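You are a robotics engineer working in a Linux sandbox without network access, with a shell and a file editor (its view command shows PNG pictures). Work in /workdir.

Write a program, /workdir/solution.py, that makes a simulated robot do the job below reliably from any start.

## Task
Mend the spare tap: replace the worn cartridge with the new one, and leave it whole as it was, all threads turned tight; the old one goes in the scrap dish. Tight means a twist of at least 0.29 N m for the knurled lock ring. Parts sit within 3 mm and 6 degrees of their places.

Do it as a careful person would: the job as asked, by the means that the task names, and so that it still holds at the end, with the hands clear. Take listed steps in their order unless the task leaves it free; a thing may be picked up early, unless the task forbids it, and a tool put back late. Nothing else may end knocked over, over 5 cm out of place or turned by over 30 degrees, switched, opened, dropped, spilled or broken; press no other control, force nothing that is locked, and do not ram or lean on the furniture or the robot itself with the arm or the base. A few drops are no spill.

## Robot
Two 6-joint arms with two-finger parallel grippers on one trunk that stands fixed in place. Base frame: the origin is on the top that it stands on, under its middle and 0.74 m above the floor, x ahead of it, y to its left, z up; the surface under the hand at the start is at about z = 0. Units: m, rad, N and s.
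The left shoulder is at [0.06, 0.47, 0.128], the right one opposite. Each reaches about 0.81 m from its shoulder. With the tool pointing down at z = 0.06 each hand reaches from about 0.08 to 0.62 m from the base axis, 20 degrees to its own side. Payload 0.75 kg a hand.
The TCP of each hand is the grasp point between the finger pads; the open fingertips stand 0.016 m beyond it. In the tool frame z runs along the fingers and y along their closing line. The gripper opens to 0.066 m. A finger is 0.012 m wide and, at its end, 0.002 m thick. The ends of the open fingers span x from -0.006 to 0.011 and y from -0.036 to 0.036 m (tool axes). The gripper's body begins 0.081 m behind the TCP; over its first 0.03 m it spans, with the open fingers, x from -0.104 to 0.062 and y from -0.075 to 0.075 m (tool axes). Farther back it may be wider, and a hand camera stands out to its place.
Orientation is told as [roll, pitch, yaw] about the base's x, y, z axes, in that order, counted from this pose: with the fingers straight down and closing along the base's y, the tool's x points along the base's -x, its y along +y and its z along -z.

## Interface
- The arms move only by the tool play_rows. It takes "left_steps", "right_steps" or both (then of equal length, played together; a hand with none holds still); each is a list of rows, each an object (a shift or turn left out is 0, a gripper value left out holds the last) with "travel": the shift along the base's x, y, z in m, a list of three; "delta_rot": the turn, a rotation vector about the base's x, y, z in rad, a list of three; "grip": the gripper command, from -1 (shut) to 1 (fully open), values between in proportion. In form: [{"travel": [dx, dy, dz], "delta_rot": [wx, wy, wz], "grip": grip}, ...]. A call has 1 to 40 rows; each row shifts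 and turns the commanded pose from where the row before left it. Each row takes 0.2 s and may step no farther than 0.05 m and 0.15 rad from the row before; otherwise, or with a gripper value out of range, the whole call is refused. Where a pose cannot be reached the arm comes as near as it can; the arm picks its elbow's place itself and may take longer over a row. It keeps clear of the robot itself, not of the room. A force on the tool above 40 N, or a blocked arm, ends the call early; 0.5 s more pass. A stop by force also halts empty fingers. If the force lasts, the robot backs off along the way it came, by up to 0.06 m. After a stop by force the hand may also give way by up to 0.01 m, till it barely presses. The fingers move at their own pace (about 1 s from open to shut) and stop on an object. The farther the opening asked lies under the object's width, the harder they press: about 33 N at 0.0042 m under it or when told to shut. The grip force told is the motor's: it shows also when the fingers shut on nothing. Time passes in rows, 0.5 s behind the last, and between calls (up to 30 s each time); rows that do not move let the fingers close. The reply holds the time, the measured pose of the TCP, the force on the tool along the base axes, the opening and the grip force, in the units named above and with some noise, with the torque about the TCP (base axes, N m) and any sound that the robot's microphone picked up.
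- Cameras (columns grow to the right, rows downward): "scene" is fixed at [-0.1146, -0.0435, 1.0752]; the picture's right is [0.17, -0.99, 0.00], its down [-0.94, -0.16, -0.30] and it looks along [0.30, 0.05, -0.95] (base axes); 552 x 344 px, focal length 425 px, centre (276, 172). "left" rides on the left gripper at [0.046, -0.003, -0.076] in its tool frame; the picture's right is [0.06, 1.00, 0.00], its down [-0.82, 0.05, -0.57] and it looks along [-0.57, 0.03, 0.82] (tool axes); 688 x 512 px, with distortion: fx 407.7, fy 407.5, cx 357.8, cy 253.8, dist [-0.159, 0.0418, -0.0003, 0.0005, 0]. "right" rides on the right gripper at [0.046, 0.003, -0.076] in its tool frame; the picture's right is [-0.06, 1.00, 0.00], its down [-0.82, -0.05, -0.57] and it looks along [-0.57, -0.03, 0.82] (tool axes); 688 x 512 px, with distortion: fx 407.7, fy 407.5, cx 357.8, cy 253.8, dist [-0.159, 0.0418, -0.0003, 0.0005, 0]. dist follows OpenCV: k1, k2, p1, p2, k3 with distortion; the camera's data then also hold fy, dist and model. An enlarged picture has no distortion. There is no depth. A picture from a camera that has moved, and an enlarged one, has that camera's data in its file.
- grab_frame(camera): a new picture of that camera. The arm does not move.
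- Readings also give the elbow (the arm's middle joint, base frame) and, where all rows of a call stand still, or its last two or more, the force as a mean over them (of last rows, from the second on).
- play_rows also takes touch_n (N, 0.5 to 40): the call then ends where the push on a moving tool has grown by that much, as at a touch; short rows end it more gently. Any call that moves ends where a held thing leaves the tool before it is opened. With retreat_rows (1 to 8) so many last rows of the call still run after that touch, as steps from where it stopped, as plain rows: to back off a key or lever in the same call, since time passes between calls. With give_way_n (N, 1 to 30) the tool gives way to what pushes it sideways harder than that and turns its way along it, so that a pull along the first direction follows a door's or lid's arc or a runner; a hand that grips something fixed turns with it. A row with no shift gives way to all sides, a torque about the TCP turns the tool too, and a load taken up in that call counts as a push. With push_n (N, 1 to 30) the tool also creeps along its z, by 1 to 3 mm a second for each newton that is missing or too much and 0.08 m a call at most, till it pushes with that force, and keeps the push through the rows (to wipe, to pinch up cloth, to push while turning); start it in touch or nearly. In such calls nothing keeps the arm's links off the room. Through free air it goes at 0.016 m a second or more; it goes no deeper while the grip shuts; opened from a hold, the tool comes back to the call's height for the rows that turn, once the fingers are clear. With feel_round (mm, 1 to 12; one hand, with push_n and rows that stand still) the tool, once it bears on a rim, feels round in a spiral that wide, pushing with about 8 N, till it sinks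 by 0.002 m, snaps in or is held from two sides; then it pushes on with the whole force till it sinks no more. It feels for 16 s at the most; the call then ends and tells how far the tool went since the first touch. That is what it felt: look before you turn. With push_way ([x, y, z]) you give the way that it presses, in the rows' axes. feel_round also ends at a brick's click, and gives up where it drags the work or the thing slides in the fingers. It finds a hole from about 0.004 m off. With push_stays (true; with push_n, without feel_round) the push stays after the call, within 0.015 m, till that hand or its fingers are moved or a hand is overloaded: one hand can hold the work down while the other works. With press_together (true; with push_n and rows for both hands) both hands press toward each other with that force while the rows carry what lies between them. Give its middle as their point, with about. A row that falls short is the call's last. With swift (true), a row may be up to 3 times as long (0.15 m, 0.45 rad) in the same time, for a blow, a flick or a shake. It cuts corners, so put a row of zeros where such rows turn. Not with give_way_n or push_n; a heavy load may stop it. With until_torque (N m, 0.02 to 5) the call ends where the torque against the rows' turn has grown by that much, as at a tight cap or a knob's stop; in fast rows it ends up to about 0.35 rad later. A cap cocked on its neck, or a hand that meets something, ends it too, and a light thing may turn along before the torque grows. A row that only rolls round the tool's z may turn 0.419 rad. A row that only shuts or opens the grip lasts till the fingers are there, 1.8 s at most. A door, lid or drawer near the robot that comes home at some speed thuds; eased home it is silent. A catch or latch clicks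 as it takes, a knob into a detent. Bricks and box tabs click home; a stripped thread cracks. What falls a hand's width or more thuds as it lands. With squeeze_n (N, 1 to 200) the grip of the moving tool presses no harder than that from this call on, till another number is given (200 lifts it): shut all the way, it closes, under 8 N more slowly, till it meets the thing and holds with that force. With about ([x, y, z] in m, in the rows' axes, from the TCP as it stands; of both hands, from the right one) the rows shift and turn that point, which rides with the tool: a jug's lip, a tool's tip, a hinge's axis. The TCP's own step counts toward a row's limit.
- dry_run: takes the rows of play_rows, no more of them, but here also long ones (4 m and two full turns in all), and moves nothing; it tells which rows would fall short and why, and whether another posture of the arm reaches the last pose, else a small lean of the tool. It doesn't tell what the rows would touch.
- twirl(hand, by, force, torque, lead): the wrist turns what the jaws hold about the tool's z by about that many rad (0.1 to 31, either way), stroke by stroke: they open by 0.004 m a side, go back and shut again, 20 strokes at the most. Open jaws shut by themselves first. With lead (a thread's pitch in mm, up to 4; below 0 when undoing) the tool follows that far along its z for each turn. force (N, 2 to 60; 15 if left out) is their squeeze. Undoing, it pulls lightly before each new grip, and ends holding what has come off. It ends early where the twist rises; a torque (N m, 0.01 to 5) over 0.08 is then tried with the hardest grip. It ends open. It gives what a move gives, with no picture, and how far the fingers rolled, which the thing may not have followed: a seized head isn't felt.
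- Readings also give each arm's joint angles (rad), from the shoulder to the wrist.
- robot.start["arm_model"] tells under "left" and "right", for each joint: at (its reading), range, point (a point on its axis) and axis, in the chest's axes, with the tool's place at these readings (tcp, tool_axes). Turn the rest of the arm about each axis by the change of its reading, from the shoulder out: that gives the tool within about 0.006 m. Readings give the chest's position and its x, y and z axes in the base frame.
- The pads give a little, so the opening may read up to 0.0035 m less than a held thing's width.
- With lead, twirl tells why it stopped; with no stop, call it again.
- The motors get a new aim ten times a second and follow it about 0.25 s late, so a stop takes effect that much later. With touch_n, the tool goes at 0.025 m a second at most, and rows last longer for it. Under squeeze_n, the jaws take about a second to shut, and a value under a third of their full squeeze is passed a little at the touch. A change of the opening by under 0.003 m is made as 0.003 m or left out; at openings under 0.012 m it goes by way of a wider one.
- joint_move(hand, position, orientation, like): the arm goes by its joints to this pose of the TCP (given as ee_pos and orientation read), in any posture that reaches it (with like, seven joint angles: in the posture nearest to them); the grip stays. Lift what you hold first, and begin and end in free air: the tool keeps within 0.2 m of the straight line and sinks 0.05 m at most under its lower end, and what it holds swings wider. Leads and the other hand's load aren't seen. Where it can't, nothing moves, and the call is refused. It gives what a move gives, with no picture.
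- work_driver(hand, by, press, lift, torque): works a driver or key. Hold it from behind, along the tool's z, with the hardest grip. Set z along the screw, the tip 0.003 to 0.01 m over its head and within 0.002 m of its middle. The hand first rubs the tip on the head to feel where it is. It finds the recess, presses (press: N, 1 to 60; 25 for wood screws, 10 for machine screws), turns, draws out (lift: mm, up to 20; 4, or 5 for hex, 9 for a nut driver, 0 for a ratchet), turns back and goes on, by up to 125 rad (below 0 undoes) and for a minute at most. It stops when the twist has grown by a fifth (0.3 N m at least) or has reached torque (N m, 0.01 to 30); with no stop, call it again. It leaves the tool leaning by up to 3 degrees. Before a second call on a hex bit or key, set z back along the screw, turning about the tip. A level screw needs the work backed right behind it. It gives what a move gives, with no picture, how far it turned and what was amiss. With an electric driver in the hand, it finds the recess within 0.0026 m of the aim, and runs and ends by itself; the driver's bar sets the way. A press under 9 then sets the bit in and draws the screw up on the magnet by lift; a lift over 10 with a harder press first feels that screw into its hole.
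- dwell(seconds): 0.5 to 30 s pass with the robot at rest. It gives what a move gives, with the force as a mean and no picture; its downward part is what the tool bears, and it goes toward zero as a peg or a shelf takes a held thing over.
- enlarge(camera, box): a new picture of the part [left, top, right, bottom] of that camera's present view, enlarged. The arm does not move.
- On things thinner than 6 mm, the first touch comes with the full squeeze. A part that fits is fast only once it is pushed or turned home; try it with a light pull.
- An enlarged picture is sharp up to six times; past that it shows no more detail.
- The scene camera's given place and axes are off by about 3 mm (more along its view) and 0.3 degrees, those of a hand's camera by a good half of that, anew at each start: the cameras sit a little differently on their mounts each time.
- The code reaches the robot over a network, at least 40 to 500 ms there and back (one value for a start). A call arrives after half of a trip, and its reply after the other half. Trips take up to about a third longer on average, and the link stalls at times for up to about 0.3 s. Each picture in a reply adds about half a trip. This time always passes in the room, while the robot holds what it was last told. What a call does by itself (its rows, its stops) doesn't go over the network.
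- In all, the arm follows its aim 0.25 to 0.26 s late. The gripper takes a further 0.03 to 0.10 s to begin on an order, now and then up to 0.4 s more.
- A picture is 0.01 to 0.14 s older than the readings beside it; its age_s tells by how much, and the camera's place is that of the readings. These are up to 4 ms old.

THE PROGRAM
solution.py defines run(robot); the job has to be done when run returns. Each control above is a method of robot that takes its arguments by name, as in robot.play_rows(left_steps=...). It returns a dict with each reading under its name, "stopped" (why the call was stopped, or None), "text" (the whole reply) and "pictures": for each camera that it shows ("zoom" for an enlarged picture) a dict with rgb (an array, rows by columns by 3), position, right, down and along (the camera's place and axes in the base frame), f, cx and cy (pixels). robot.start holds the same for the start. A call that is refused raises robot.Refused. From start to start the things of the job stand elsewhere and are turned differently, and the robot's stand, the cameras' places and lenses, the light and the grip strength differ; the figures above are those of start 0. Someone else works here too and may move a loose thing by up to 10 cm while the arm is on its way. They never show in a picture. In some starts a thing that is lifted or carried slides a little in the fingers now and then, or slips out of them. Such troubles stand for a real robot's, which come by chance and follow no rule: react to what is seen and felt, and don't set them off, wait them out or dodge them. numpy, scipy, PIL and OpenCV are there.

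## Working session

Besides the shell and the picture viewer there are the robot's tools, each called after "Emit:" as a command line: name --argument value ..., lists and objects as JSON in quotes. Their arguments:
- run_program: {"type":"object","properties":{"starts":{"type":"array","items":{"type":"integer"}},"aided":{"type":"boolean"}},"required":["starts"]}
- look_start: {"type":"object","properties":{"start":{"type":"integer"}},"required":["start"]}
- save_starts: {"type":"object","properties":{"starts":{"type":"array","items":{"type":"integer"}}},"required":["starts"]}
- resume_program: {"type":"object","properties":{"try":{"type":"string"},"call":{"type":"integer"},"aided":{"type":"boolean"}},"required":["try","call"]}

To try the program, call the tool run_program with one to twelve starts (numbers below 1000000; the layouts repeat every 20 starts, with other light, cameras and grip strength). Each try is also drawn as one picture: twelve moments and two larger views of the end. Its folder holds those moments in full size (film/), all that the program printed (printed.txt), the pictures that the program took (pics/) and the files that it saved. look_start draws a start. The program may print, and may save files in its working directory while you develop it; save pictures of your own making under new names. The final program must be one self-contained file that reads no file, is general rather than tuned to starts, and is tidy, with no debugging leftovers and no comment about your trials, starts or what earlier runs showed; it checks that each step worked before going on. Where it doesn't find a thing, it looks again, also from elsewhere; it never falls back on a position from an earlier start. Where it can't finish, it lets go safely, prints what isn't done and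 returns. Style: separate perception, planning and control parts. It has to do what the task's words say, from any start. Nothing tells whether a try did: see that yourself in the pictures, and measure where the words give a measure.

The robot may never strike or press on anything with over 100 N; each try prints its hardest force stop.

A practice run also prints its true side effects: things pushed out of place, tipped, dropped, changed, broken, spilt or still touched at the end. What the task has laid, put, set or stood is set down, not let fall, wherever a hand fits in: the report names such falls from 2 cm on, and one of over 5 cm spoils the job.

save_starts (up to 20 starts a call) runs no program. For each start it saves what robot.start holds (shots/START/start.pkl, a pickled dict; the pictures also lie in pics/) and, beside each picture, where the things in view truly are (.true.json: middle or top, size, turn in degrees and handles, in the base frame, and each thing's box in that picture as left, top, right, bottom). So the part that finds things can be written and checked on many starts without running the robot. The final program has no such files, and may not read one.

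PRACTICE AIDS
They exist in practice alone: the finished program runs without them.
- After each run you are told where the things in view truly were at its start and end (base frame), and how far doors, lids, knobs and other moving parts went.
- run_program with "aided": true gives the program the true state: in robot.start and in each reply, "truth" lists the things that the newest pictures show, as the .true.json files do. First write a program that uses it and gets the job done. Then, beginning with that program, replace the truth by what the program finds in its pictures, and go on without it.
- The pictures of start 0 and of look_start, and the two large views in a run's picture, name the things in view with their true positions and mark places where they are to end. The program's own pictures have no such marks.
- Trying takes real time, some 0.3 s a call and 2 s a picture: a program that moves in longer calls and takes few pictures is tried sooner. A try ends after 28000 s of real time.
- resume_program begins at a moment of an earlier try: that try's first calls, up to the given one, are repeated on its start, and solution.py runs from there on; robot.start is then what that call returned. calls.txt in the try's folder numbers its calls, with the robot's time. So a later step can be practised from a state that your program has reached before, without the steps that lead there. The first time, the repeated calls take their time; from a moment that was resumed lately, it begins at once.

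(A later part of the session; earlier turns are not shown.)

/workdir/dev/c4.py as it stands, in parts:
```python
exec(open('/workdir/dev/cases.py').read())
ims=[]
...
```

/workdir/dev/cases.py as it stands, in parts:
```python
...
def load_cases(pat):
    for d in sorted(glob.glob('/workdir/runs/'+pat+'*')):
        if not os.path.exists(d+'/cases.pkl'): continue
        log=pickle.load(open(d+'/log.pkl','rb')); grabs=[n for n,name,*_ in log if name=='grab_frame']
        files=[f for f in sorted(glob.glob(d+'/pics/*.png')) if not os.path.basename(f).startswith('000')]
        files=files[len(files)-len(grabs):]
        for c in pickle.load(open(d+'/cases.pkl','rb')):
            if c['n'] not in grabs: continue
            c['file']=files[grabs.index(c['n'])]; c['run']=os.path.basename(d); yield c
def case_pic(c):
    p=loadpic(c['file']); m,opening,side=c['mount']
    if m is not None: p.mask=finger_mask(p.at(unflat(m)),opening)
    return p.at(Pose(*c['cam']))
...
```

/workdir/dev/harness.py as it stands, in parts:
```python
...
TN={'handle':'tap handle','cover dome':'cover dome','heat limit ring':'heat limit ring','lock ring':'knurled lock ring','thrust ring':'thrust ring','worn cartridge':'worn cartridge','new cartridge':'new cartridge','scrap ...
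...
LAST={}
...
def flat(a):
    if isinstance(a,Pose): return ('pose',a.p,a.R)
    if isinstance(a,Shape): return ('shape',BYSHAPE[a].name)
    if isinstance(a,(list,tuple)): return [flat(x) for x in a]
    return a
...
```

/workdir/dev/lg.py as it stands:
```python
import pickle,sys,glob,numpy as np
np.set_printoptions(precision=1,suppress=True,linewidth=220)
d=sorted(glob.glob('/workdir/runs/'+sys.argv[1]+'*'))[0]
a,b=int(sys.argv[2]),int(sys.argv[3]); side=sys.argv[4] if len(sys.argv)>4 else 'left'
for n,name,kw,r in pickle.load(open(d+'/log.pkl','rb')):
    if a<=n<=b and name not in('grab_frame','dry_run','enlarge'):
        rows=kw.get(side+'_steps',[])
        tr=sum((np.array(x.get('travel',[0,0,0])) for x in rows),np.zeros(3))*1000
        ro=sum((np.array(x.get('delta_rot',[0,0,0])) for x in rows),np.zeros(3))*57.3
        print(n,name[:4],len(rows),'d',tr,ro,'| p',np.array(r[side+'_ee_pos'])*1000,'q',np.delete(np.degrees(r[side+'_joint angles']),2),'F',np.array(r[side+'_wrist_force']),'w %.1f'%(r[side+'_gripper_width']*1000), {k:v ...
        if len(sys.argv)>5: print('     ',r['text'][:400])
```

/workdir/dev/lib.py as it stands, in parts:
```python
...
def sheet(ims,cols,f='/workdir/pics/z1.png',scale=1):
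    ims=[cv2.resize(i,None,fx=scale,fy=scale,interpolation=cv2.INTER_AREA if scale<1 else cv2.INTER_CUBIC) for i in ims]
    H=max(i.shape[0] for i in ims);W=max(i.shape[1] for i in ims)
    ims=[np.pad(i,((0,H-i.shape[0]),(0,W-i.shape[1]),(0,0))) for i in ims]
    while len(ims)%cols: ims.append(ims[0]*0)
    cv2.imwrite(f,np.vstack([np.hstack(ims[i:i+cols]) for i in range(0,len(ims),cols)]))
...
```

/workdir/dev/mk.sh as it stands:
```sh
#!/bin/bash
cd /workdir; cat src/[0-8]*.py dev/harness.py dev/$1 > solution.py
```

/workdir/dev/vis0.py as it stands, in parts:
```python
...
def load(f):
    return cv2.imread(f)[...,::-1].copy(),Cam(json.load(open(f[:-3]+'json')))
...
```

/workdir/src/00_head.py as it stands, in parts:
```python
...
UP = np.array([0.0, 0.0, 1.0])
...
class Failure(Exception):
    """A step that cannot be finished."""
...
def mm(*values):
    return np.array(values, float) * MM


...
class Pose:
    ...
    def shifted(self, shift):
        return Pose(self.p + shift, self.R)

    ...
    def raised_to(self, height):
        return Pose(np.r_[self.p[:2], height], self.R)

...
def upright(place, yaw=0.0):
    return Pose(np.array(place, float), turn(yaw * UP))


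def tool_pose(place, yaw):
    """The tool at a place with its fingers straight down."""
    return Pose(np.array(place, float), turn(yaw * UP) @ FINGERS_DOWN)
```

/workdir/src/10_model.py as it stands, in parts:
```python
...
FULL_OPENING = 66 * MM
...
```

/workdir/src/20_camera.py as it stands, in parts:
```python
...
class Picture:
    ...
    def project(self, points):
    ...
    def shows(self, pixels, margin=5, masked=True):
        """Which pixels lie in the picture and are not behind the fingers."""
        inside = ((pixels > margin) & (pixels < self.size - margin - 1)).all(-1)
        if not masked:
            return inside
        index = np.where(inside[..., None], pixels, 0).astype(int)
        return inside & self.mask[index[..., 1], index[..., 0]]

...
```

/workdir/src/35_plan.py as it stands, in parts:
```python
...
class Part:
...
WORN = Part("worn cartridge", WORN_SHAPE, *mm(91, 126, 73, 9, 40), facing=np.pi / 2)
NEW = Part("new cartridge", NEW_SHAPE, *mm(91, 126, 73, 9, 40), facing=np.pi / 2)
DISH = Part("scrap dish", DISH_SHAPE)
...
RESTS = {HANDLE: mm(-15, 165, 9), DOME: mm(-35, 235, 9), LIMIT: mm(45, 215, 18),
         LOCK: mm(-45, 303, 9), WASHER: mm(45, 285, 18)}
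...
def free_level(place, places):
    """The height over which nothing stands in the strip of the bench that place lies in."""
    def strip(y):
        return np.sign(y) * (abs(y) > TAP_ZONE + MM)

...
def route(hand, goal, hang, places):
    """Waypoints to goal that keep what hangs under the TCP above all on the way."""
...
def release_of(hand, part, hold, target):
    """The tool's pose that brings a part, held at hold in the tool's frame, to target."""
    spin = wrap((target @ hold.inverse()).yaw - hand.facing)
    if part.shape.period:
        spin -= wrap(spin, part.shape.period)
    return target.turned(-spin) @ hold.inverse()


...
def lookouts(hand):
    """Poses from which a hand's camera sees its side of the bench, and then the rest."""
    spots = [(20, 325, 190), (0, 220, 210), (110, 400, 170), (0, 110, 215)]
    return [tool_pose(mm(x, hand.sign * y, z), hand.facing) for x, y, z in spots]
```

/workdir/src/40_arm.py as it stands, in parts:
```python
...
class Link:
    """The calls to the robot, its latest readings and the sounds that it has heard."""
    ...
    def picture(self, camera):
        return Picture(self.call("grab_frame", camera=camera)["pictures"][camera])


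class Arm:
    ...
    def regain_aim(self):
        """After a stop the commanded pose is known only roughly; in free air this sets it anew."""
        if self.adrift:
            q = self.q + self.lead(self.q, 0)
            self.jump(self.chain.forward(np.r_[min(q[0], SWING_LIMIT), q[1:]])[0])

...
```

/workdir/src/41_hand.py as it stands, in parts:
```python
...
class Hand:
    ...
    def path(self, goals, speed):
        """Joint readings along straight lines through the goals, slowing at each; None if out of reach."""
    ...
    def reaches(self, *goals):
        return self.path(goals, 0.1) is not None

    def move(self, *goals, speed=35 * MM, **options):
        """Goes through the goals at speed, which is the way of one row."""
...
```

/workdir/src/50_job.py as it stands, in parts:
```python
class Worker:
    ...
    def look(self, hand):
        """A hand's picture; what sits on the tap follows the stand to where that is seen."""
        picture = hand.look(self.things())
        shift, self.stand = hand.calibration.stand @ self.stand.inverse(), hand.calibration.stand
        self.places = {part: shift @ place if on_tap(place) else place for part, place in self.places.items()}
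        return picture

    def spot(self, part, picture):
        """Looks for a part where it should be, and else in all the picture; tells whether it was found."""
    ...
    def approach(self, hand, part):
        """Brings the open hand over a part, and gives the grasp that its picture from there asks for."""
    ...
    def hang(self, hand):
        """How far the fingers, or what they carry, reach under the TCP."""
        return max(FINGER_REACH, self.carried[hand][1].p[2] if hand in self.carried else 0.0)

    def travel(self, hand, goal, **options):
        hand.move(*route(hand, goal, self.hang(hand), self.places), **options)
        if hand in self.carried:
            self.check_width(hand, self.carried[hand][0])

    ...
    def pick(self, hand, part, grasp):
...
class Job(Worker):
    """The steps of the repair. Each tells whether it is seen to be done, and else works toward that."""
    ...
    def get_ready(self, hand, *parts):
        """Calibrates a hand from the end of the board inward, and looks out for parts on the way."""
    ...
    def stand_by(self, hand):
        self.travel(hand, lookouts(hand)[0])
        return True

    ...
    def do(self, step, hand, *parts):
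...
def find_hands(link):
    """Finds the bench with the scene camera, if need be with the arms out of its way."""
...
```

View /workdir/pics/z1.png

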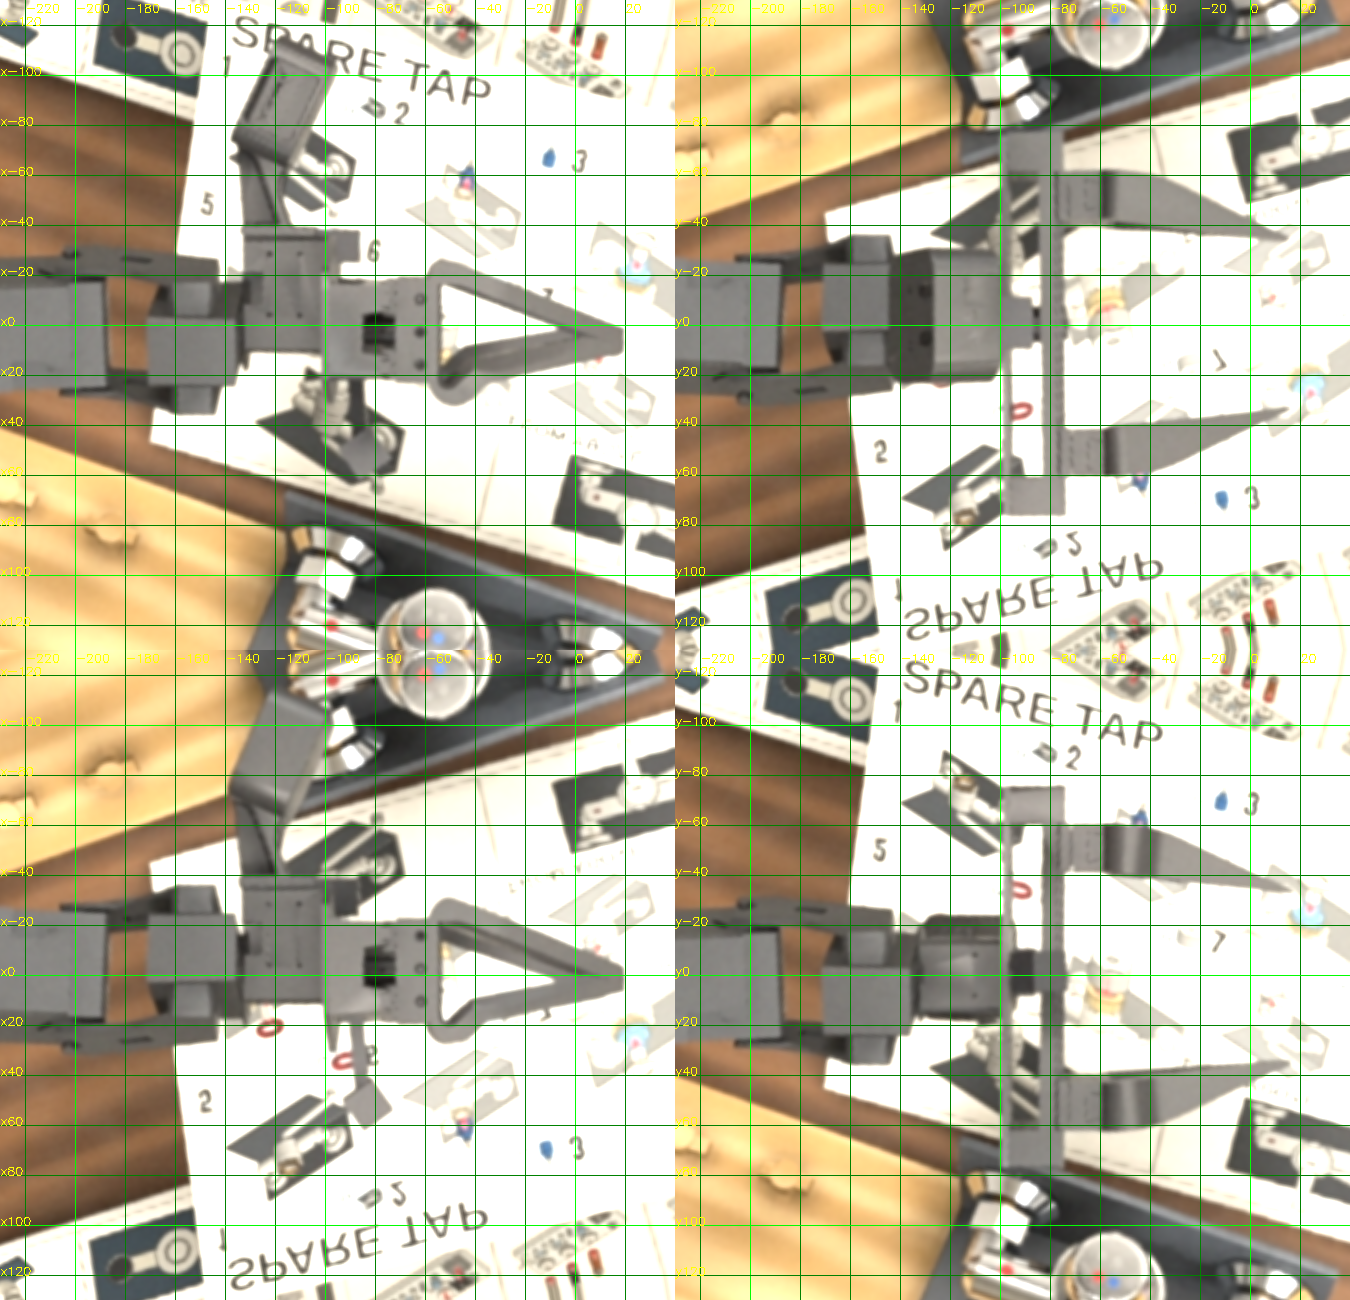

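```bash
cd /workdir; python3 dev/lg.py 035_start40 10 18 | cut -c1-230; grep -h "left the tool\|not in the fingers" runs/0[23]*/notes.txt | wc -l; grep -l "left the tool\|not in the fingers" runs/0[23]*/notes.txt; python3 - <<'EOF'
exec(open('/workdir/dev/lib.py').read())
f40=sorted(glob.glob('runs/035_start40/pics/*left.png')); f44=sorted(glob.glob('runs/035_start44/pics/*left.png'))
sheet([cv2.imread(f) for f in f40[-5:-1]+f44[-10:-8]],3,scale=0.75)
EOF
```

```text
10 play 10 d [  0.1  -0.8 -33. ] [-0.1  0.   0.2] | p [223.3  30.9 173.9] q [69.2 22.5 69.2  0.8 88.7 50.7] F [ 1.8 -4.3  1.8] w 65.9 {}
11 play 5 d [ 0.3  0.2 -0.7] [ 0.2 -0.  -0. ] | p [224.1  32.9 172.4] q [69.3 22.7 69.2  0.4 89.2 50.7] F [-1.7  5.  -2.6] w 65.9 {}
12 play 5 d [-0.1 -0.5 -0.2] [-0.1  0.  -0. ] | p [224.1  31.5 173. ] q [69.3 22.7 69.1  0.4 88.9 50.8] F [-1.6  4.  -3.3] w 65.9 {}
13 play 2 d [-0.  -0.1  0.7] [-0.  -0.1  0.1] | p [224.2  31.  173.1] q [69.3 22.7 69.1  0.4 88.8 50.8] F [-0.4  2.  -0.4] w 42.9 {}
14 play 6 d [ 0.1 -0.4  4.1] [-0.1 -0.   0. ] | p [224.1  30.8 177.8] q [69.3 22.6 68.2  0.4 89.6 50.8] F [ 3.6 -4.9  1.5] w 42.9 {'heard': 'pop'}
15 play 8 d [-0.5  1.  18.4] [ 0.2  0.2 -0.1] | p [222.9  31.6 194.9] q [69.3 22.8 64.7  0.8 93.5 50.8] F [-0.5  0.4 -1.8] w 42.9 {}
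16 play 17 d [ -13.5  162.3 -132.4] [ 0.3 -0.3 -0.6] | p [210.5 160.5 196. ] q [63.8 -2.3 98.9  0.4 83.8 44.5] F [-1.3  1.2 -1.4] w 0.0 {'stopped': 'stopped in row 7 (left hand): the held thing left the tool; the commanded pose is
17 play 6 d [-0. -0.  0.] [-0.  0.  0.] | p [210.5 160.4 196.1] q [63.8 -2.3 98.9  0.4 83.8 44.5] F [-1.6  1.5 -0.6] w 18.1 {}
18 join 0 d [0. 0. 0.] [0. 0. 0.] | p [210.5 160.4 196.2] q [63.8 -2.3 98.8  0.4 83.9 44.5] F [ 1.8 -1.  -0.4] w 18.1 {}
10
runs/026_start14/notes.txt
runs/031_start1/notes.txt
runs/032_start1/notes.txt
runs/032_start11/notes.txt
runs/032_start16/notes.txt
runs/034_start16/notes.txt
runs/035_start40/notes.txt
```

View /workdir/pics/z1.png

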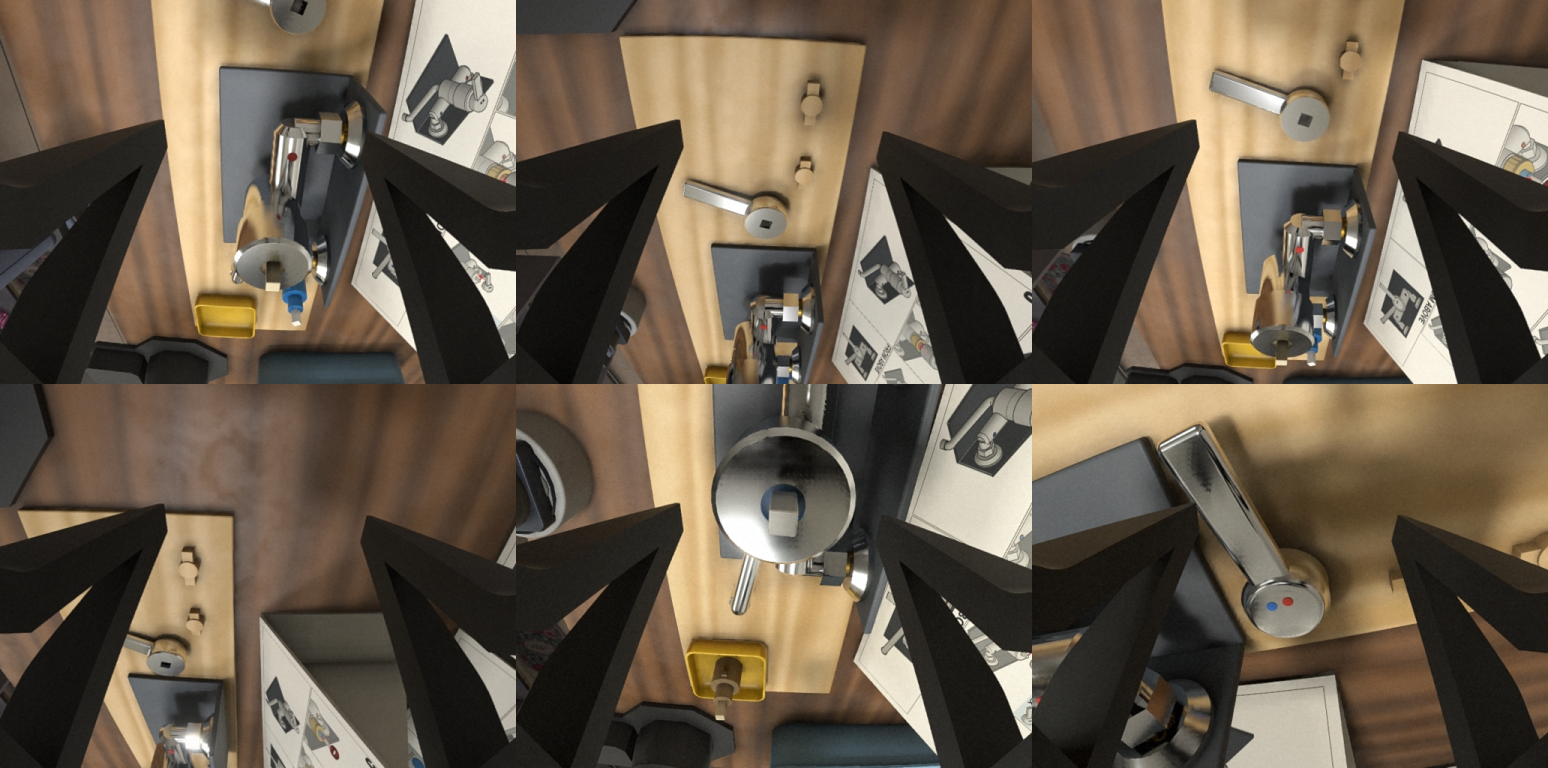

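```bash
cd /workdir; python3 - <<'EOF'
import pickle,glob,numpy as np
# when do the moved things first show as moved?
for run,name in (('035_start11','cover dome'),('035_start44','tap handle'),('029_start3','cover dome'),('031_start6','cover dome'),('032_start19','cover dome')):
    prev=None
    for n,nm,kw,r in pickle.load(open(f'runs/{run}/log.pkl','rb')):
        for t in r.get('truth',[]):
            if t['name']==name and 'centre' in t:
                c=np.array(t['centre'])
                if prev is not None and c[2]<0.04 and prev[1][2]<0.04 and np.linalg.norm(c-prev[1])>0.01: print(run,name,'between',prev[0],n,(c-prev[1])*1000)
                prev=n,c
    print([l.strip() for l in open(f'runs/{run}/notes.txt') if l.startswith('== 13') or l.startswith('== 14')])
EOF
cat > dev/drop.py <<'EOF'
def main(robot):
    link=Link(robot); job=Job(link,*find_hands(link)); rng=np.random.default_rng(int(abs(robot.start['pictures']['scene']['rgb'].astype(int)).sum()))
    job.do(job.get_ready,job.left); views=[]
    def shots(h):
        for pose in lookouts(h)+[tool_pose(mm(-20,h.sign*150,215),-h.facing)]:
            if h.reaches(pose):
                job.travel(h,pose,opening=FULL_OPENING); pic=job.look(h)
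                views.append(dict(n=SPY.n,cam=(pic.pose.p,pic.pose.R),mount=LAST['mount'],truth={k:SPY.truth[k] for k in SPY.fresh},origin=ORIGIN,stand=flat(job.stand)))
                pickle.dump(views,open('views.pkl','wb'))
    def drop(h,part,rest):
        for _ in range(3):
            grasp=job.approach(h,part); job.pick(h,part,grasp)
            release=release_of(h,part,job.carried[h][1],rest); hover=release.shifted((free_level(rest.p,job.places)-rest.p[2])*UP)
            k=rng.integers(0,9); old=h.arm.play
            def play(rows,**o):
                rows=[dict(r) for r in rows[:k+3]]; rows[k]['grip']=min(1,(part.width+0.02)/0.033-1); old(rows,**o)
            h.arm.play=play
            with contextlib.suppress(Setback): h.move(*route(h,hover,job.hang(h),job.places),free=False)
            del h.arm.play; del job.carried[h]; h.arm.adrift=True; h.arm.regain_aim()
            job.travel(h,tool_pose(h.pose.raised_to(0.225).p,h.facing),opening=FULL_OPENING)
            job.travel(h,tool_pose(mm(0,h.sign*20,225),h.facing)); pic=job.look(h)
            link.picture('scene'); t=SPY.truth[TN[part.name]]; c=(np.array(t['centre'])-ORIGIN)*1000
            print('DROP',part,k,c,t['yaw'],t['tilt'],np.array(t['foot_top_z'])*1000,'fresh' if t['name'] in SPY.fresh else 'STALE')
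            views.append(dict(n=SPY.n-1,cam=(pic.pose.p,pic.pose.R),mount=LAST['mount'],truth={k:SPY.truth[k] for k in SPY.fresh},origin=ORIGIN,stand=flat(job.stand)))
            if not(np.linalg.norm(c[:2])<45 and c[2]>110 and t['name'] in SPY.fresh): return
            if not job.spot(part,pic): raise Failure('on the tap but not seen')
    try:
        for part in RESTS: drop(job.left,part,upright(RESTS[part]))
        job.stand_by(job.left); job.get_ready(job.right,NEW,DISH)
        drop(job.right,WORN,upright(mm(-55,-275,13)))
    except (Failure,Setback) as e: print('DROP failed',e)
    for h in (job.left,job.right): job.carried.pop(h,None); job.stand_by(h)
    shots(job.right); job.stand_by(job.right); shots(job.left)
EOF
dev/mk.sh drop.py
```

```text
035_start11 cover dome between 89 90 [-30.  -4.   0.]
['== 13 put back the cover dome (call 250, t 588)', '== 14 put back the handle (call 279, t 652)']
035_start44 tap handle between 230 231 [ 50. -25.   0.]
['== 13 put back the cover dome (call 249, t 610)', '== 14 put back the handle (call 274, t 671)']
029_start3 cover dome between 92 93 [-41.  -4.   0.]
['== 13 put back the cover dome (call 247, t 529)', '== 14 put back the handle (call 273, t 582)']
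031_start6 cover dome between 155 156 [26. 15.  0.]
['== 13 put back the cover dome (call 238, t 556)', '== 14 put back the handle (call 263, t 612)']
032_start19 cover dome between 182 183 [-27. -14.   0.]
['== 13 put back the cover dome (call 270, t 698)', '== 14 put back the handle (call 295, t 763)']
```

Emit:
run_program --starts '[0,2,5,7,11]' --aided true

```text
start 0: the program ran to its end; ended at 164 s after 68 calls; force stops 0; side effects: none; picture: runs/037_start0/film.png
truly, at the start (base frame, m): new cartridge middle [0.268, -0.155, 0.047], turned -60.0 degrees; cover dome middle [0.223, 0.03, 0.129], turned -90.0 degrees; tap handle middle [0.19, 0.03, 0.168], turned -90.0 degrees; scrap dish inside top [0.168, -0.245, 0.013], turned -90.0 degrees; scrap dish middle [0.168, -0.245, 0.022], turned -90.0 degrees; yellow t-shirt middle [0.369, -0.507, 0.037], its own corners (two of the hem, then the upper outer ends) [[0.373, -0.586, 0.006], [0.365, -0.514, 0.006], [0.467, -0.458, 0.006], [0.292, -0.562, 0.006]], the middle of its top edge [0.392, -0.423, 0.01], 21% lying open; washing basket middle [0.378, -0.51, 0.04], turned 0.0 degrees; tap stand middle [0.231, 0.003, 0.065], turned -90.0 degrees; tap leaflet middle [0.444, 0.046, 0.133], turned -87.0 degrees; trap leaflet middle [0.667, 0.462, 0.133], turned -90.0 degrees; tap parts board middle [0.208, 0.03, 0.01], turned -90.0 degrees
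truly, at the end (base frame, m): new cartridge middle [0.268, -0.155, 0.047], turned -60.0 degrees; knurled lock ring middle [0.223, 0.03, 0.123], turned -90.0 degrees; cover dome middle [0.219, 0.025, 0.147], turned -90.0 degrees; tap handle middle [0.172, 0.143, 0.026], turned 75.0 degrees; scrap dish inside top [0.168, -0.245, 0.013], turned -90.0 degrees; scrap dish middle [0.168, -0.245, 0.022], turned -90.0 degrees; tap stand middle [0.231, 0.003, 0.065], turned -90.0 degrees; tap parts board middle [0.208, 0.03, 0.01], turned -90.0 degrees; yellow t-shirt middle [0.369, -0.507, 0.037], its own corners (two of the hem, then the upper outer ends) [[0.373, -0.586, 0.006], [0.365, -0.514, 0.006], [0.467, -0.458, 0.006], [0.292, -0.562, 0.006]], the middle of its top edge [0.392, -0.423, 0.01], 21% lying open; tap leaflet middle [0.444, 0.046, 0.133], turned -87.0 degrees; washing basket middle [0.378, -0.51, 0.04], turned 0.0 degrees

start 2: the program ran to its end; ended at 332 s after 134 calls; force stops 0; side effects: mx worn was dropped, not set down; picture: runs/037_start2/film.png
truly, at the start (base frame, m): new cartridge middle [0.268, -0.155, 0.047], turned -60.0 degrees; cover dome middle [0.223, 0.03, 0.129], turned -90.0 degrees; tap handle middle [0.19, 0.03, 0.168], turned -90.0 degrees; scrap dish inside top [0.168, -0.245, 0.013], turned -90.0 degrees; tap stand middle [0.231, 0.003, 0.065], turned -90.0 degrees; tap leaflet middle [0.439, -0.011, 0.133], turned -93.0 degrees; tap parts board middle [0.208, 0.03, 0.01], turned -90.0 degrees; scrap dish middle [0.168, -0.245, 0.022], turned -90.0 degrees; yellow t-shirt middle [0.369, -0.507, 0.037], its own corners (two of the hem, then the upper outer ends) [[0.373, -0.586, 0.006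], [0.365, -0.514, 0.006], [0.467, -0.458, 0.006], [0.292, -0.562, 0.006]], the middle of its top edge [0.392, -0.423, 0.01], 21% lying open; washing basket middle [0.378, -0.51, 0.04], turned 0.0 degrees; filter leaflet middle [0.667, 0.03, 0.133], turned -90.0 degrees
truly, at the end (base frame, m): new cartridge middle [0.268, -0.157, 0.047], turned -59.0 degrees; thrust ring middle [0.181, 0.085, 0.019], turned 92.0 degrees; heat limit ring middle [0.268, 0.178, 0.014], turned -150.0 degrees; knurled lock ring middle [0.219, 0.118, 0.043], turned -118.0 degrees; cover dome middle [0.202, 0.163, 0.033], turned -90.0 degrees; tap handle middle [0.234, 0.238, 0.028], turned 21.0 degrees; worn cartridge middle [0.28, -0.124, 0.027], turned 81.0 degrees; scrap dish inside top [0.168, -0.245, 0.013], turned -90.0 degrees; scrap dish middle [0.168, -0.245, 0.022], turned -90.0 degrees; tap stand middle [0.231, 0.003, 0.065], turned -90.0 degrees; tap parts board middle [0.208, 0.03, 0.01], turned -90.0 degrees; yellow t-shirt middle [0.369, -0.507, 0.037], its own corners (two of the hem, then the upper outer ends) [[0.373, -0.586, 0.006], [0.365, -0.514, 0.006], [0.467, -0.458, 0.006], [0.292, -0.562, 0.006]], the middle of its top edge [0.392, -0.423, 0.01], 21% lying open; washing basket middle [0.378, -0.51, 0.04], turned 0.0 degrees; tap leaflet middle [0.439, -0.011, 0.133], turned -93.0 degrees

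start 5: the program ran to its end; ended at 295 s after 147 calls; force stops 0; side effects: mx lever is still touched; picture: runs/037_start5/film.png
truly, at the start (base frame, m): new cartridge middle [0.268, -0.155, 0.047], turned -60.0 degrees; cover dome middle [0.223, 0.03, 0.129], turned -90.0 degrees; tap handle middle [0.19, 0.03, 0.168], turned -90.0 degrees; scrap dish inside top [0.168, -0.245, 0.013], turned -90.0 degrees; tap stand middle [0.231, 0.003, 0.065], turned -90.0 degrees; tap leaflet middle [0.444, -0.041, 0.133], turned -86.0 degrees; tap parts board middle [0.208, 0.03, 0.01], turned -90.0 degrees; scrap dish middle [0.168, -0.245, 0.022], turned -90.0 degrees; yellow t-shirt middle [0.369, -0.507, 0.037], its own corners (two of the hem, then the upper outer ends) [[0.373, -0.586, 0.006], [0.365, -0.514, 0.006], [0.467, -0.458, 0.006], [0.292, -0.562, 0.006]], the middle of its top edge [0.392, -0.423, 0.01], 21% lying open; washing basket middle [0.378, -0.51, 0.04], turned 0.0 degrees; filter leaflet middle [0.667, 0.03, 0.133], turned -90.0 degrees
truly, at the end (base frame, m): new cartridge middle [0.268, -0.155, 0.047], turned -60.0 degrees; heat limit ring middle [0.17, 0.077, 0.022], turned -130.0 degrees; knurled lock ring middle [0.223, 0.03, 0.129], turned -47.0 degrees; cover dome middle [0.196, 0.192, 0.029], turned -90.0 degrees; tap handle middle [0.087, 0.015, 0.047], turned -174.0 degrees; worn cartridge middle [0.223, 0.029, 0.128], turned -88.0 degrees; scrap dish inside top [0.168, -0.245, 0.013], turned -90.0 degrees; scrap dish middle [0.168, -0.245, 0.022], turned -90.0 degrees; tap stand middle [0.231, 0.003, 0.065], turned -90.0 degrees; tap parts board middle [0.208, 0.03, 0.01], turned -90.0 degrees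; yellow t-shirt middle [0.369, -0.507, 0.037], its own corners (two of the hem, then the upper outer ends) [[0.373, -0.586, 0.006], [0.365, -0.514, 0.006], [0.467, -0.458, 0.006], [0.292, -0.562, 0.006]], the middle of its top edge [0.392, -0.423, 0.01], 21% lying open; washing basket middle [0.378, -0.51, 0.04], turned 0.0 degrees; tap leaflet middle [0.444, -0.041, 0.133], turned -86.0 degrees

start 7: the program ran to its end; ended at 417 s after 161 calls; force stops 0; side effects: mx worn was dropped, not set down; picture: runs/037_start7/film.png
truly, at the start (base frame, m): new cartridge middle [0.268, -0.155, 0.047], turned -60.0 degrees; cover dome middle [0.223, 0.03, 0.129], turned -90.0 degrees; tap handle middle [0.19, 0.03, 0.168], turned -90.0 degrees; scrap dish inside top [0.168, -0.245, 0.013], turned -90.0 degrees; tap stand middle [0.231, 0.003, 0.065], turned -90.0 degrees; tap leaflet middle [0.424, -0.016, 0.133], turned -90.0 degrees; tap parts board middle [0.208, 0.03, 0.01], turned -90.0 degrees; scrap dish middle [0.168, -0.245, 0.022], turned -90.0 degrees; yellow t-shirt middle [0.369, -0.507, 0.037], its own corners (two of the hem, then the upper outer ends) [[0.373, -0.586, 0.006], [0.365, -0.514, 0.006], [0.467, -0.458, 0.006], [0.292, -0.562, 0.006]], the middle of its top edge [0.392, -0.423, 0.01], 21% lying open; washing basket middle [0.378, -0.51, 0.04], turned 0.0 degrees; filter leaflet middle [0.667, 0.03, 0.133], turned -90.0 degrees
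truly, at the end (base frame, m): new cartridge middle [0.269, -0.157, 0.047], turned -60.0 degrees; thrust ring middle [0.242, 0.169, 0.019], turned -96.0 degrees; heat limit ring middle [0.248, 0.156, 0.014], turned -85.0 degrees; knurled lock ring middle [0.073, 0.207, 0.011], turned -100.0 degrees; cover dome middle [0.203, 0.206, 0.038], turned -179.0 degrees; tap handle middle [0.058, 0.053, 0.018], turned -96.0 degrees; worn cartridge middle [0.3, -0.115, 0.027], turned 100.0 degrees; scrap dish inside top [0.168, -0.245, 0.013], turned -90.0 degrees; scrap dish middle [0.168, -0.245, 0.022], turned -90.0 degrees; tap stand middle [0.231, 0.002, 0.065], turned -90.0 degrees; tap parts board middle [0.208, 0.03, 0.01], turned -90.0 degrees; yellow t-shirt middle [0.369, -0.507, 0.037], its own corners (two of the hem, then the upper outer ends) [[0.373, -0.586, 0.006], [0.365, -0.514, 0.006], [0.467, -0.458, 0.006], [0.292, -0.562, 0.006]], the middle of its top edge [0.392, -0.423, 0.01], 21% lying open; washing basket middle [0.378, -0.51, 0.04], turned 0.0 degrees; tap leaflet middle [0.424, -0.016, 0.133], turned -90.0 degrees

start 11: the program ran to its end; ended at 378 s after 172 calls; force stops 0; side effects: mx worn was dropped, not set down; picture: runs/037_start11/film.png
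truly, at the start (base frame, m): new cartridge middle [0.218, -0.205, 0.047], turned -60.0 degrees; cover dome middle [0.173, -0.02, 0.129], turned -90.0 degrees; tap handle middle [0.14, -0.02, 0.168], turned -90.0 degrees; scrap dish inside top [0.118, -0.295, 0.013], turned -90.0 degrees; yellow t-shirt middle [0.319, -0.557, 0.037], its own corners (two of the hem, then the upper outer ends) [[0.323, -0.636, 0.006], [0.315, -0.564, 0.006], [0.417, -0.508, 0.006], [0.242, -0.612, 0.006]], the middle of its top edge [0.342, -0.473, 0.01], 21% lying open; washing basket middle [0.328, -0.56, 0.04], turned 0.0 degrees; scrap dish middle [0.118, -0.295, 0.022], turned -90.0 degrees; trap leaflet middle [0.617, 0.412, 0.133], turned -90.0 degrees; tap leaflet middle [0.391, -0.049, 0.133], turned -85.0 degrees
truly, at the end (base frame, m): new cartridge middle [0.218, -0.205, 0.047], turned -60.0 degrees; thrust ring middle [0.199, 0.133, 0.012], turned -87.0 degrees; heat limit ring middle [0.222, 0.02, 0.031], turned -98.0 degrees; cover dome middle [0.197, 0.227, 0.035], turned 84.0 degrees; tap handle middle [0.138, 0.302, 0.019], turned -2.0 degrees; worn cartridge middle [0.011, -0.102, 0.018], turned 46.0 degrees; scrap dish inside top [0.118, -0.295, 0.013], turned -90.0 degrees; scrap dish middle [0.118, -0.295, 0.022], turned -90.0 degrees; tap stand middle [0.181, -0.048, 0.065], turned -90.0 degrees; tap parts board middle [0.158, -0.02, 0.01], turned -90.0 degrees; yellow t-shirt middle [0.319, -0.557, 0.037], its own corners (two of the hem, then the upper outer ends) [[0.323, -0.636, 0.006], [0.315, -0.564, 0.006], [0.417, -0.508, 0.006], [0.242, -0.612, 0.006]], the middle of its top edge [0.342, -0.473, 0.01], 21% lying open; washing basket middle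 [0.328, -0.56, 0.04], turned 0.0 degrees; tap leaflet middle [0.391, -0.049, 0.133], turned -85.0 degrees
```

```bash
cd /workdir; for d in runs/037*; do echo $d; grep -h "DROP\|Error\|MOVED\|force on" $d/notes.txt | cut -c1-150; done
```

```text
runs/037_start0
DROP handle 0 [-35.   1. 167.] -91.0 13 [139. 195.] fresh
DROP handle 8 [-51. 113.  26.] 75.0 180 [10. 41.] fresh
DROP cover dome 0 [ -4.  -5. 147.] -90.0 20 [115. 179.] fresh
DROP failed on the tap but not seen
runs/037_start11
DROP handle 2 [-35. 322.  19.] -2.0 179 [ 1. 36.] fresh
DROP cover dome 3 [ 24. 247.  35.] 84.0 166 [ 8. 61.] fresh
DROP heat limit ring 3 [50. 40. 31.] -98.0 136 [15. 47.] fresh
DROP lock ring 0 [  0.  -1. 129.] -41.0 0 [119. 140.] fresh
DROP lock ring 3 [-1305.   313.  -714.] 0.0 90 [-745. -684.] STALE
DROP thrust ring 1 [  1.   0. 128.] -92.0 0 [126. 131.] fresh
DROP thrust ring 8 [ 26. 153.  12.] -87.0 0 [ 9. 14.] fresh
DROP worn cartridge 4 [-162.  -82.   18.] 46.0 90 [-9. 44.] fresh
runs/037_start2
DROP handle 4 [ 11. 208.  28.] 21.0 112 [-2. 57.] fresh
DROP cover dome 7 [-20. 133.  33.] -90.0 9 [ 9. 57.] fresh
DROP heat limit ring 8 [ 45. 148.  14.] -150.0 0 [ 9. 18.] fresh
DROP lock ring 8 [-5. 88. 43.] -117.0 85 [11. 76.] fresh
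DROP thrust ring 2 [-42.  55.  19.] 92.0 0 [17. 22.] fresh
DROP worn cartridge 5 [  57. -154.   27.] 81.0 90 [ 0. 54.] fresh
runs/037_start5
DROP handle 0 [-136.  -15.   47.] -174.0 91 [-1. 96.] fresh
DROP cover dome 8 [-27. 162.  29.] -90.0 0 [ 9. 49.] fresh
DROP heat limit ring 0 [-53.  47.  22.] -130.0 180 [17. 26.] fresh
DROP lock ring 1 [  0.   0. 136.] -43.0 12 [120. 152.] fresh
DROP lock ring 1 [  0.   0. 129.] -43.0 0 [119. 140.] fresh
DROP lock ring 1 [  0.   0. 129.] -47.0 0 [119. 140.] fresh
DROP failed the thrust ring is not to be found
runs/037_start7
DROP handle 0 [-165.   23.   18.] -96.0 107 [-12.  48.] fresh
DROP cover dome 6 [-20. 176.  38.] -179.0 90 [ 9. 68.] fresh
DROP heat limit ring 1 [  0.   0. 138.] -87.0 0 [134. 143.] fresh
DROP heat limit ring 0 [  0.  -1. 138.] -92.0 0 [134. 143.] fresh
DROP heat limit ring 6 [ 25. 126.  14.] -85.0 0 [ 9. 18.] fresh
DROP lock ring 7 [-150.  177.   11.] -100.0 0 [ 0. 21.] fresh
DROP thrust ring 7 [ 19. 139.  19.] -96.0 25 [ 6. 31.] fresh
DROP worn cartridge 7 [  77. -145.   27.] 100.0 90 [ 1. 52.] fresh
```

```bash
cd /workdir; cat > dev/views.py <<'EOF'
exec(open('/workdir/dev/cases.py').read())
TN={'handle':'tap handle','cover dome':'cover dome','heat limit ring':'heat limit ring','lock ring':'knurled lock ring','thrust ring':'thrust ring','worn cartridge':'worn cartridge','new cartridge':'new cartridge','scrap dish':'scrap dish'}
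def load_views(pat):
    for d in sorted(glob.glob('/workdir/runs/'+pat+'*')):
        if not os.path.exists(d+'/views.pkl'): continue
        log=pickle.load(open(d+'/log.pkl','rb')); grabs=[n for n,name,*_ in log if name=='grab_frame']
        files=[f for f in sorted(glob.glob(d+'/pics/*.png')) if not os.path.basename(f).startswith('000')]
        files=files[len(files)-len(grabs):]
        for v in pickle.load(open(d+'/views.pkl','rb')):
            v['file']=files[grabs.index(v['n'])]; v['run']=os.path.basename(d); yield v
EOF
python3 - <<'EOF'
exec(open('/workdir/dev/views.py').read())
best={}
for v in load_views('037'):
    p=None
    for k,n in TN.items():
        t=v['truth'].get(n)
        if t and t['tilt']>5:
            p=p or case_pic(v); c=np.array(t['centre'])-v['origin']; u=p.project(c)
            if p.shows(u,40):
                key=(v['run'],k,tuple(np.round(c*100).astype(int))); d=np.linalg.norm(c-p.pose.p)
                if key not in best or d<best[key][0]: best[key]=(d,v,u,t['tilt'])
ims=[]
for key,(d,v,u,tilt) in best.items():
    im=cv2.imread(v['file']); s=int(0.065*407/d); im=cv2.resize(cv2.getRectSubPix(im,(2*s,2*s),tuple(map(float,u))),(260,260),interpolation=cv2.INTER_CUBIC)
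    cv2.putText(im,f"{key[0][9:]} {key[1][:6]} {tilt}",(2,14),0,0.5,(0,255,255)); ims.append(im)
sheet(ims,6)
EOF
```

```text
(no output)
```

View /workdir/pics/z1.png

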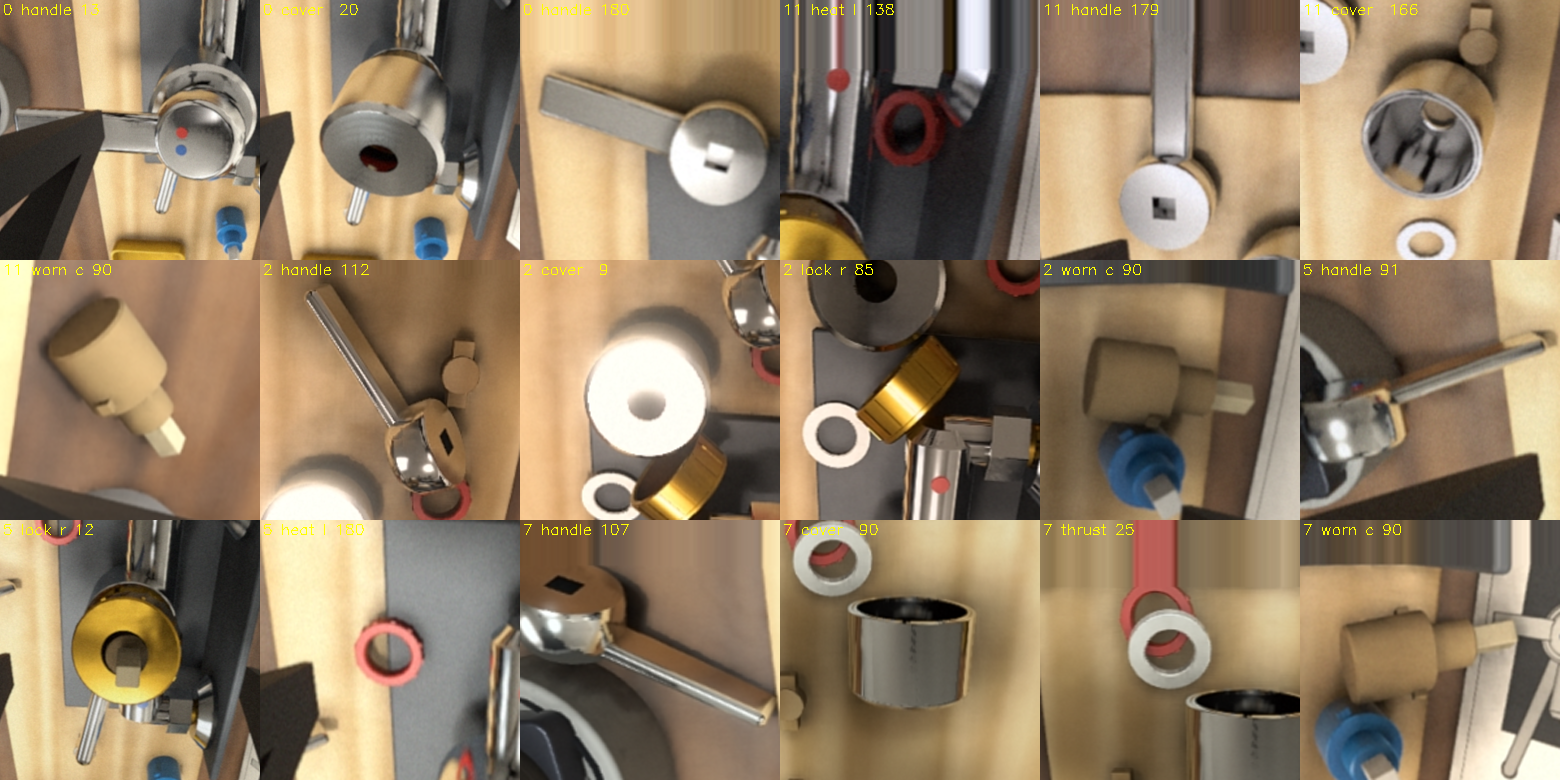

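```bash
cd /workdir; python3 - <<'EOF'
exec(open('/workdir/dev/views.py').read())
ims=[]
for f in ('runs/033_start8/pics/140_zoom.png',):
    im=cv2.imread(f); ims.append(cv2.resize(im[50:344,170:470],None,fx=2.2,fy=2.2,interpolation=cv2.INTER_CUBIC))
want={('037_start2','tap handle'),('037_start7','tap handle'),('037_start11','tap handle')}
best={}
for v in load_views('037'):
    t=v['truth'].get('tap handle')
    if t and (v['run'],'tap handle') in want:
        p=case_pic(v); c=np.array(t['centre'])-v['origin']; u=p.project(c); d=np.linalg.norm(c-p.pose.p)
        if p.shows(u,70): best.setdefault(v['run'],[]).append((d,v,u,t))
for run,l in best.items():
    l.sort(key=lambda e:e[0]); print(run,l[0][3])
    for d,v,u,t in l[:2 if run!='037_start11' else 1]:
        im=cv2.imread(v['file']); s=int(0.07*407/d); ims.append(cv2.resize(cv2.getRectSubPix(im,(2*s,2*s),tuple(map(float,u))),(520,520),interpolation=cv2.INTER_CUBIC))
ims[0]=cv2.resize(ims[0],(530,520))
sheet(ims,3)
EOF
```

```text
037_start11 {'name': 'tap handle', 'centre': [0.138, 0.302, 0.019], 'size': [0.044, 0.111, 0.031], 'yaw': -2.0, 'tilt': 179, 'foot_top_z': [0.001, 0.036]}
037_start2 {'name': 'tap handle', 'centre': [0.234, 0.238, 0.028], 'size': [0.044, 0.111, 0.031], 'yaw': 21.0, 'tilt': 112, 'foot_top_z': [-0.002, 0.057]}
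037_start7 {'name': 'tap handle', 'centre': [0.058, 0.053, 0.018], 'size': [0.044, 0.111, 0.031], 'yaw': -96.0, 'tilt': 107, 'foot_top_z': [-0.012, 0.048]}
```

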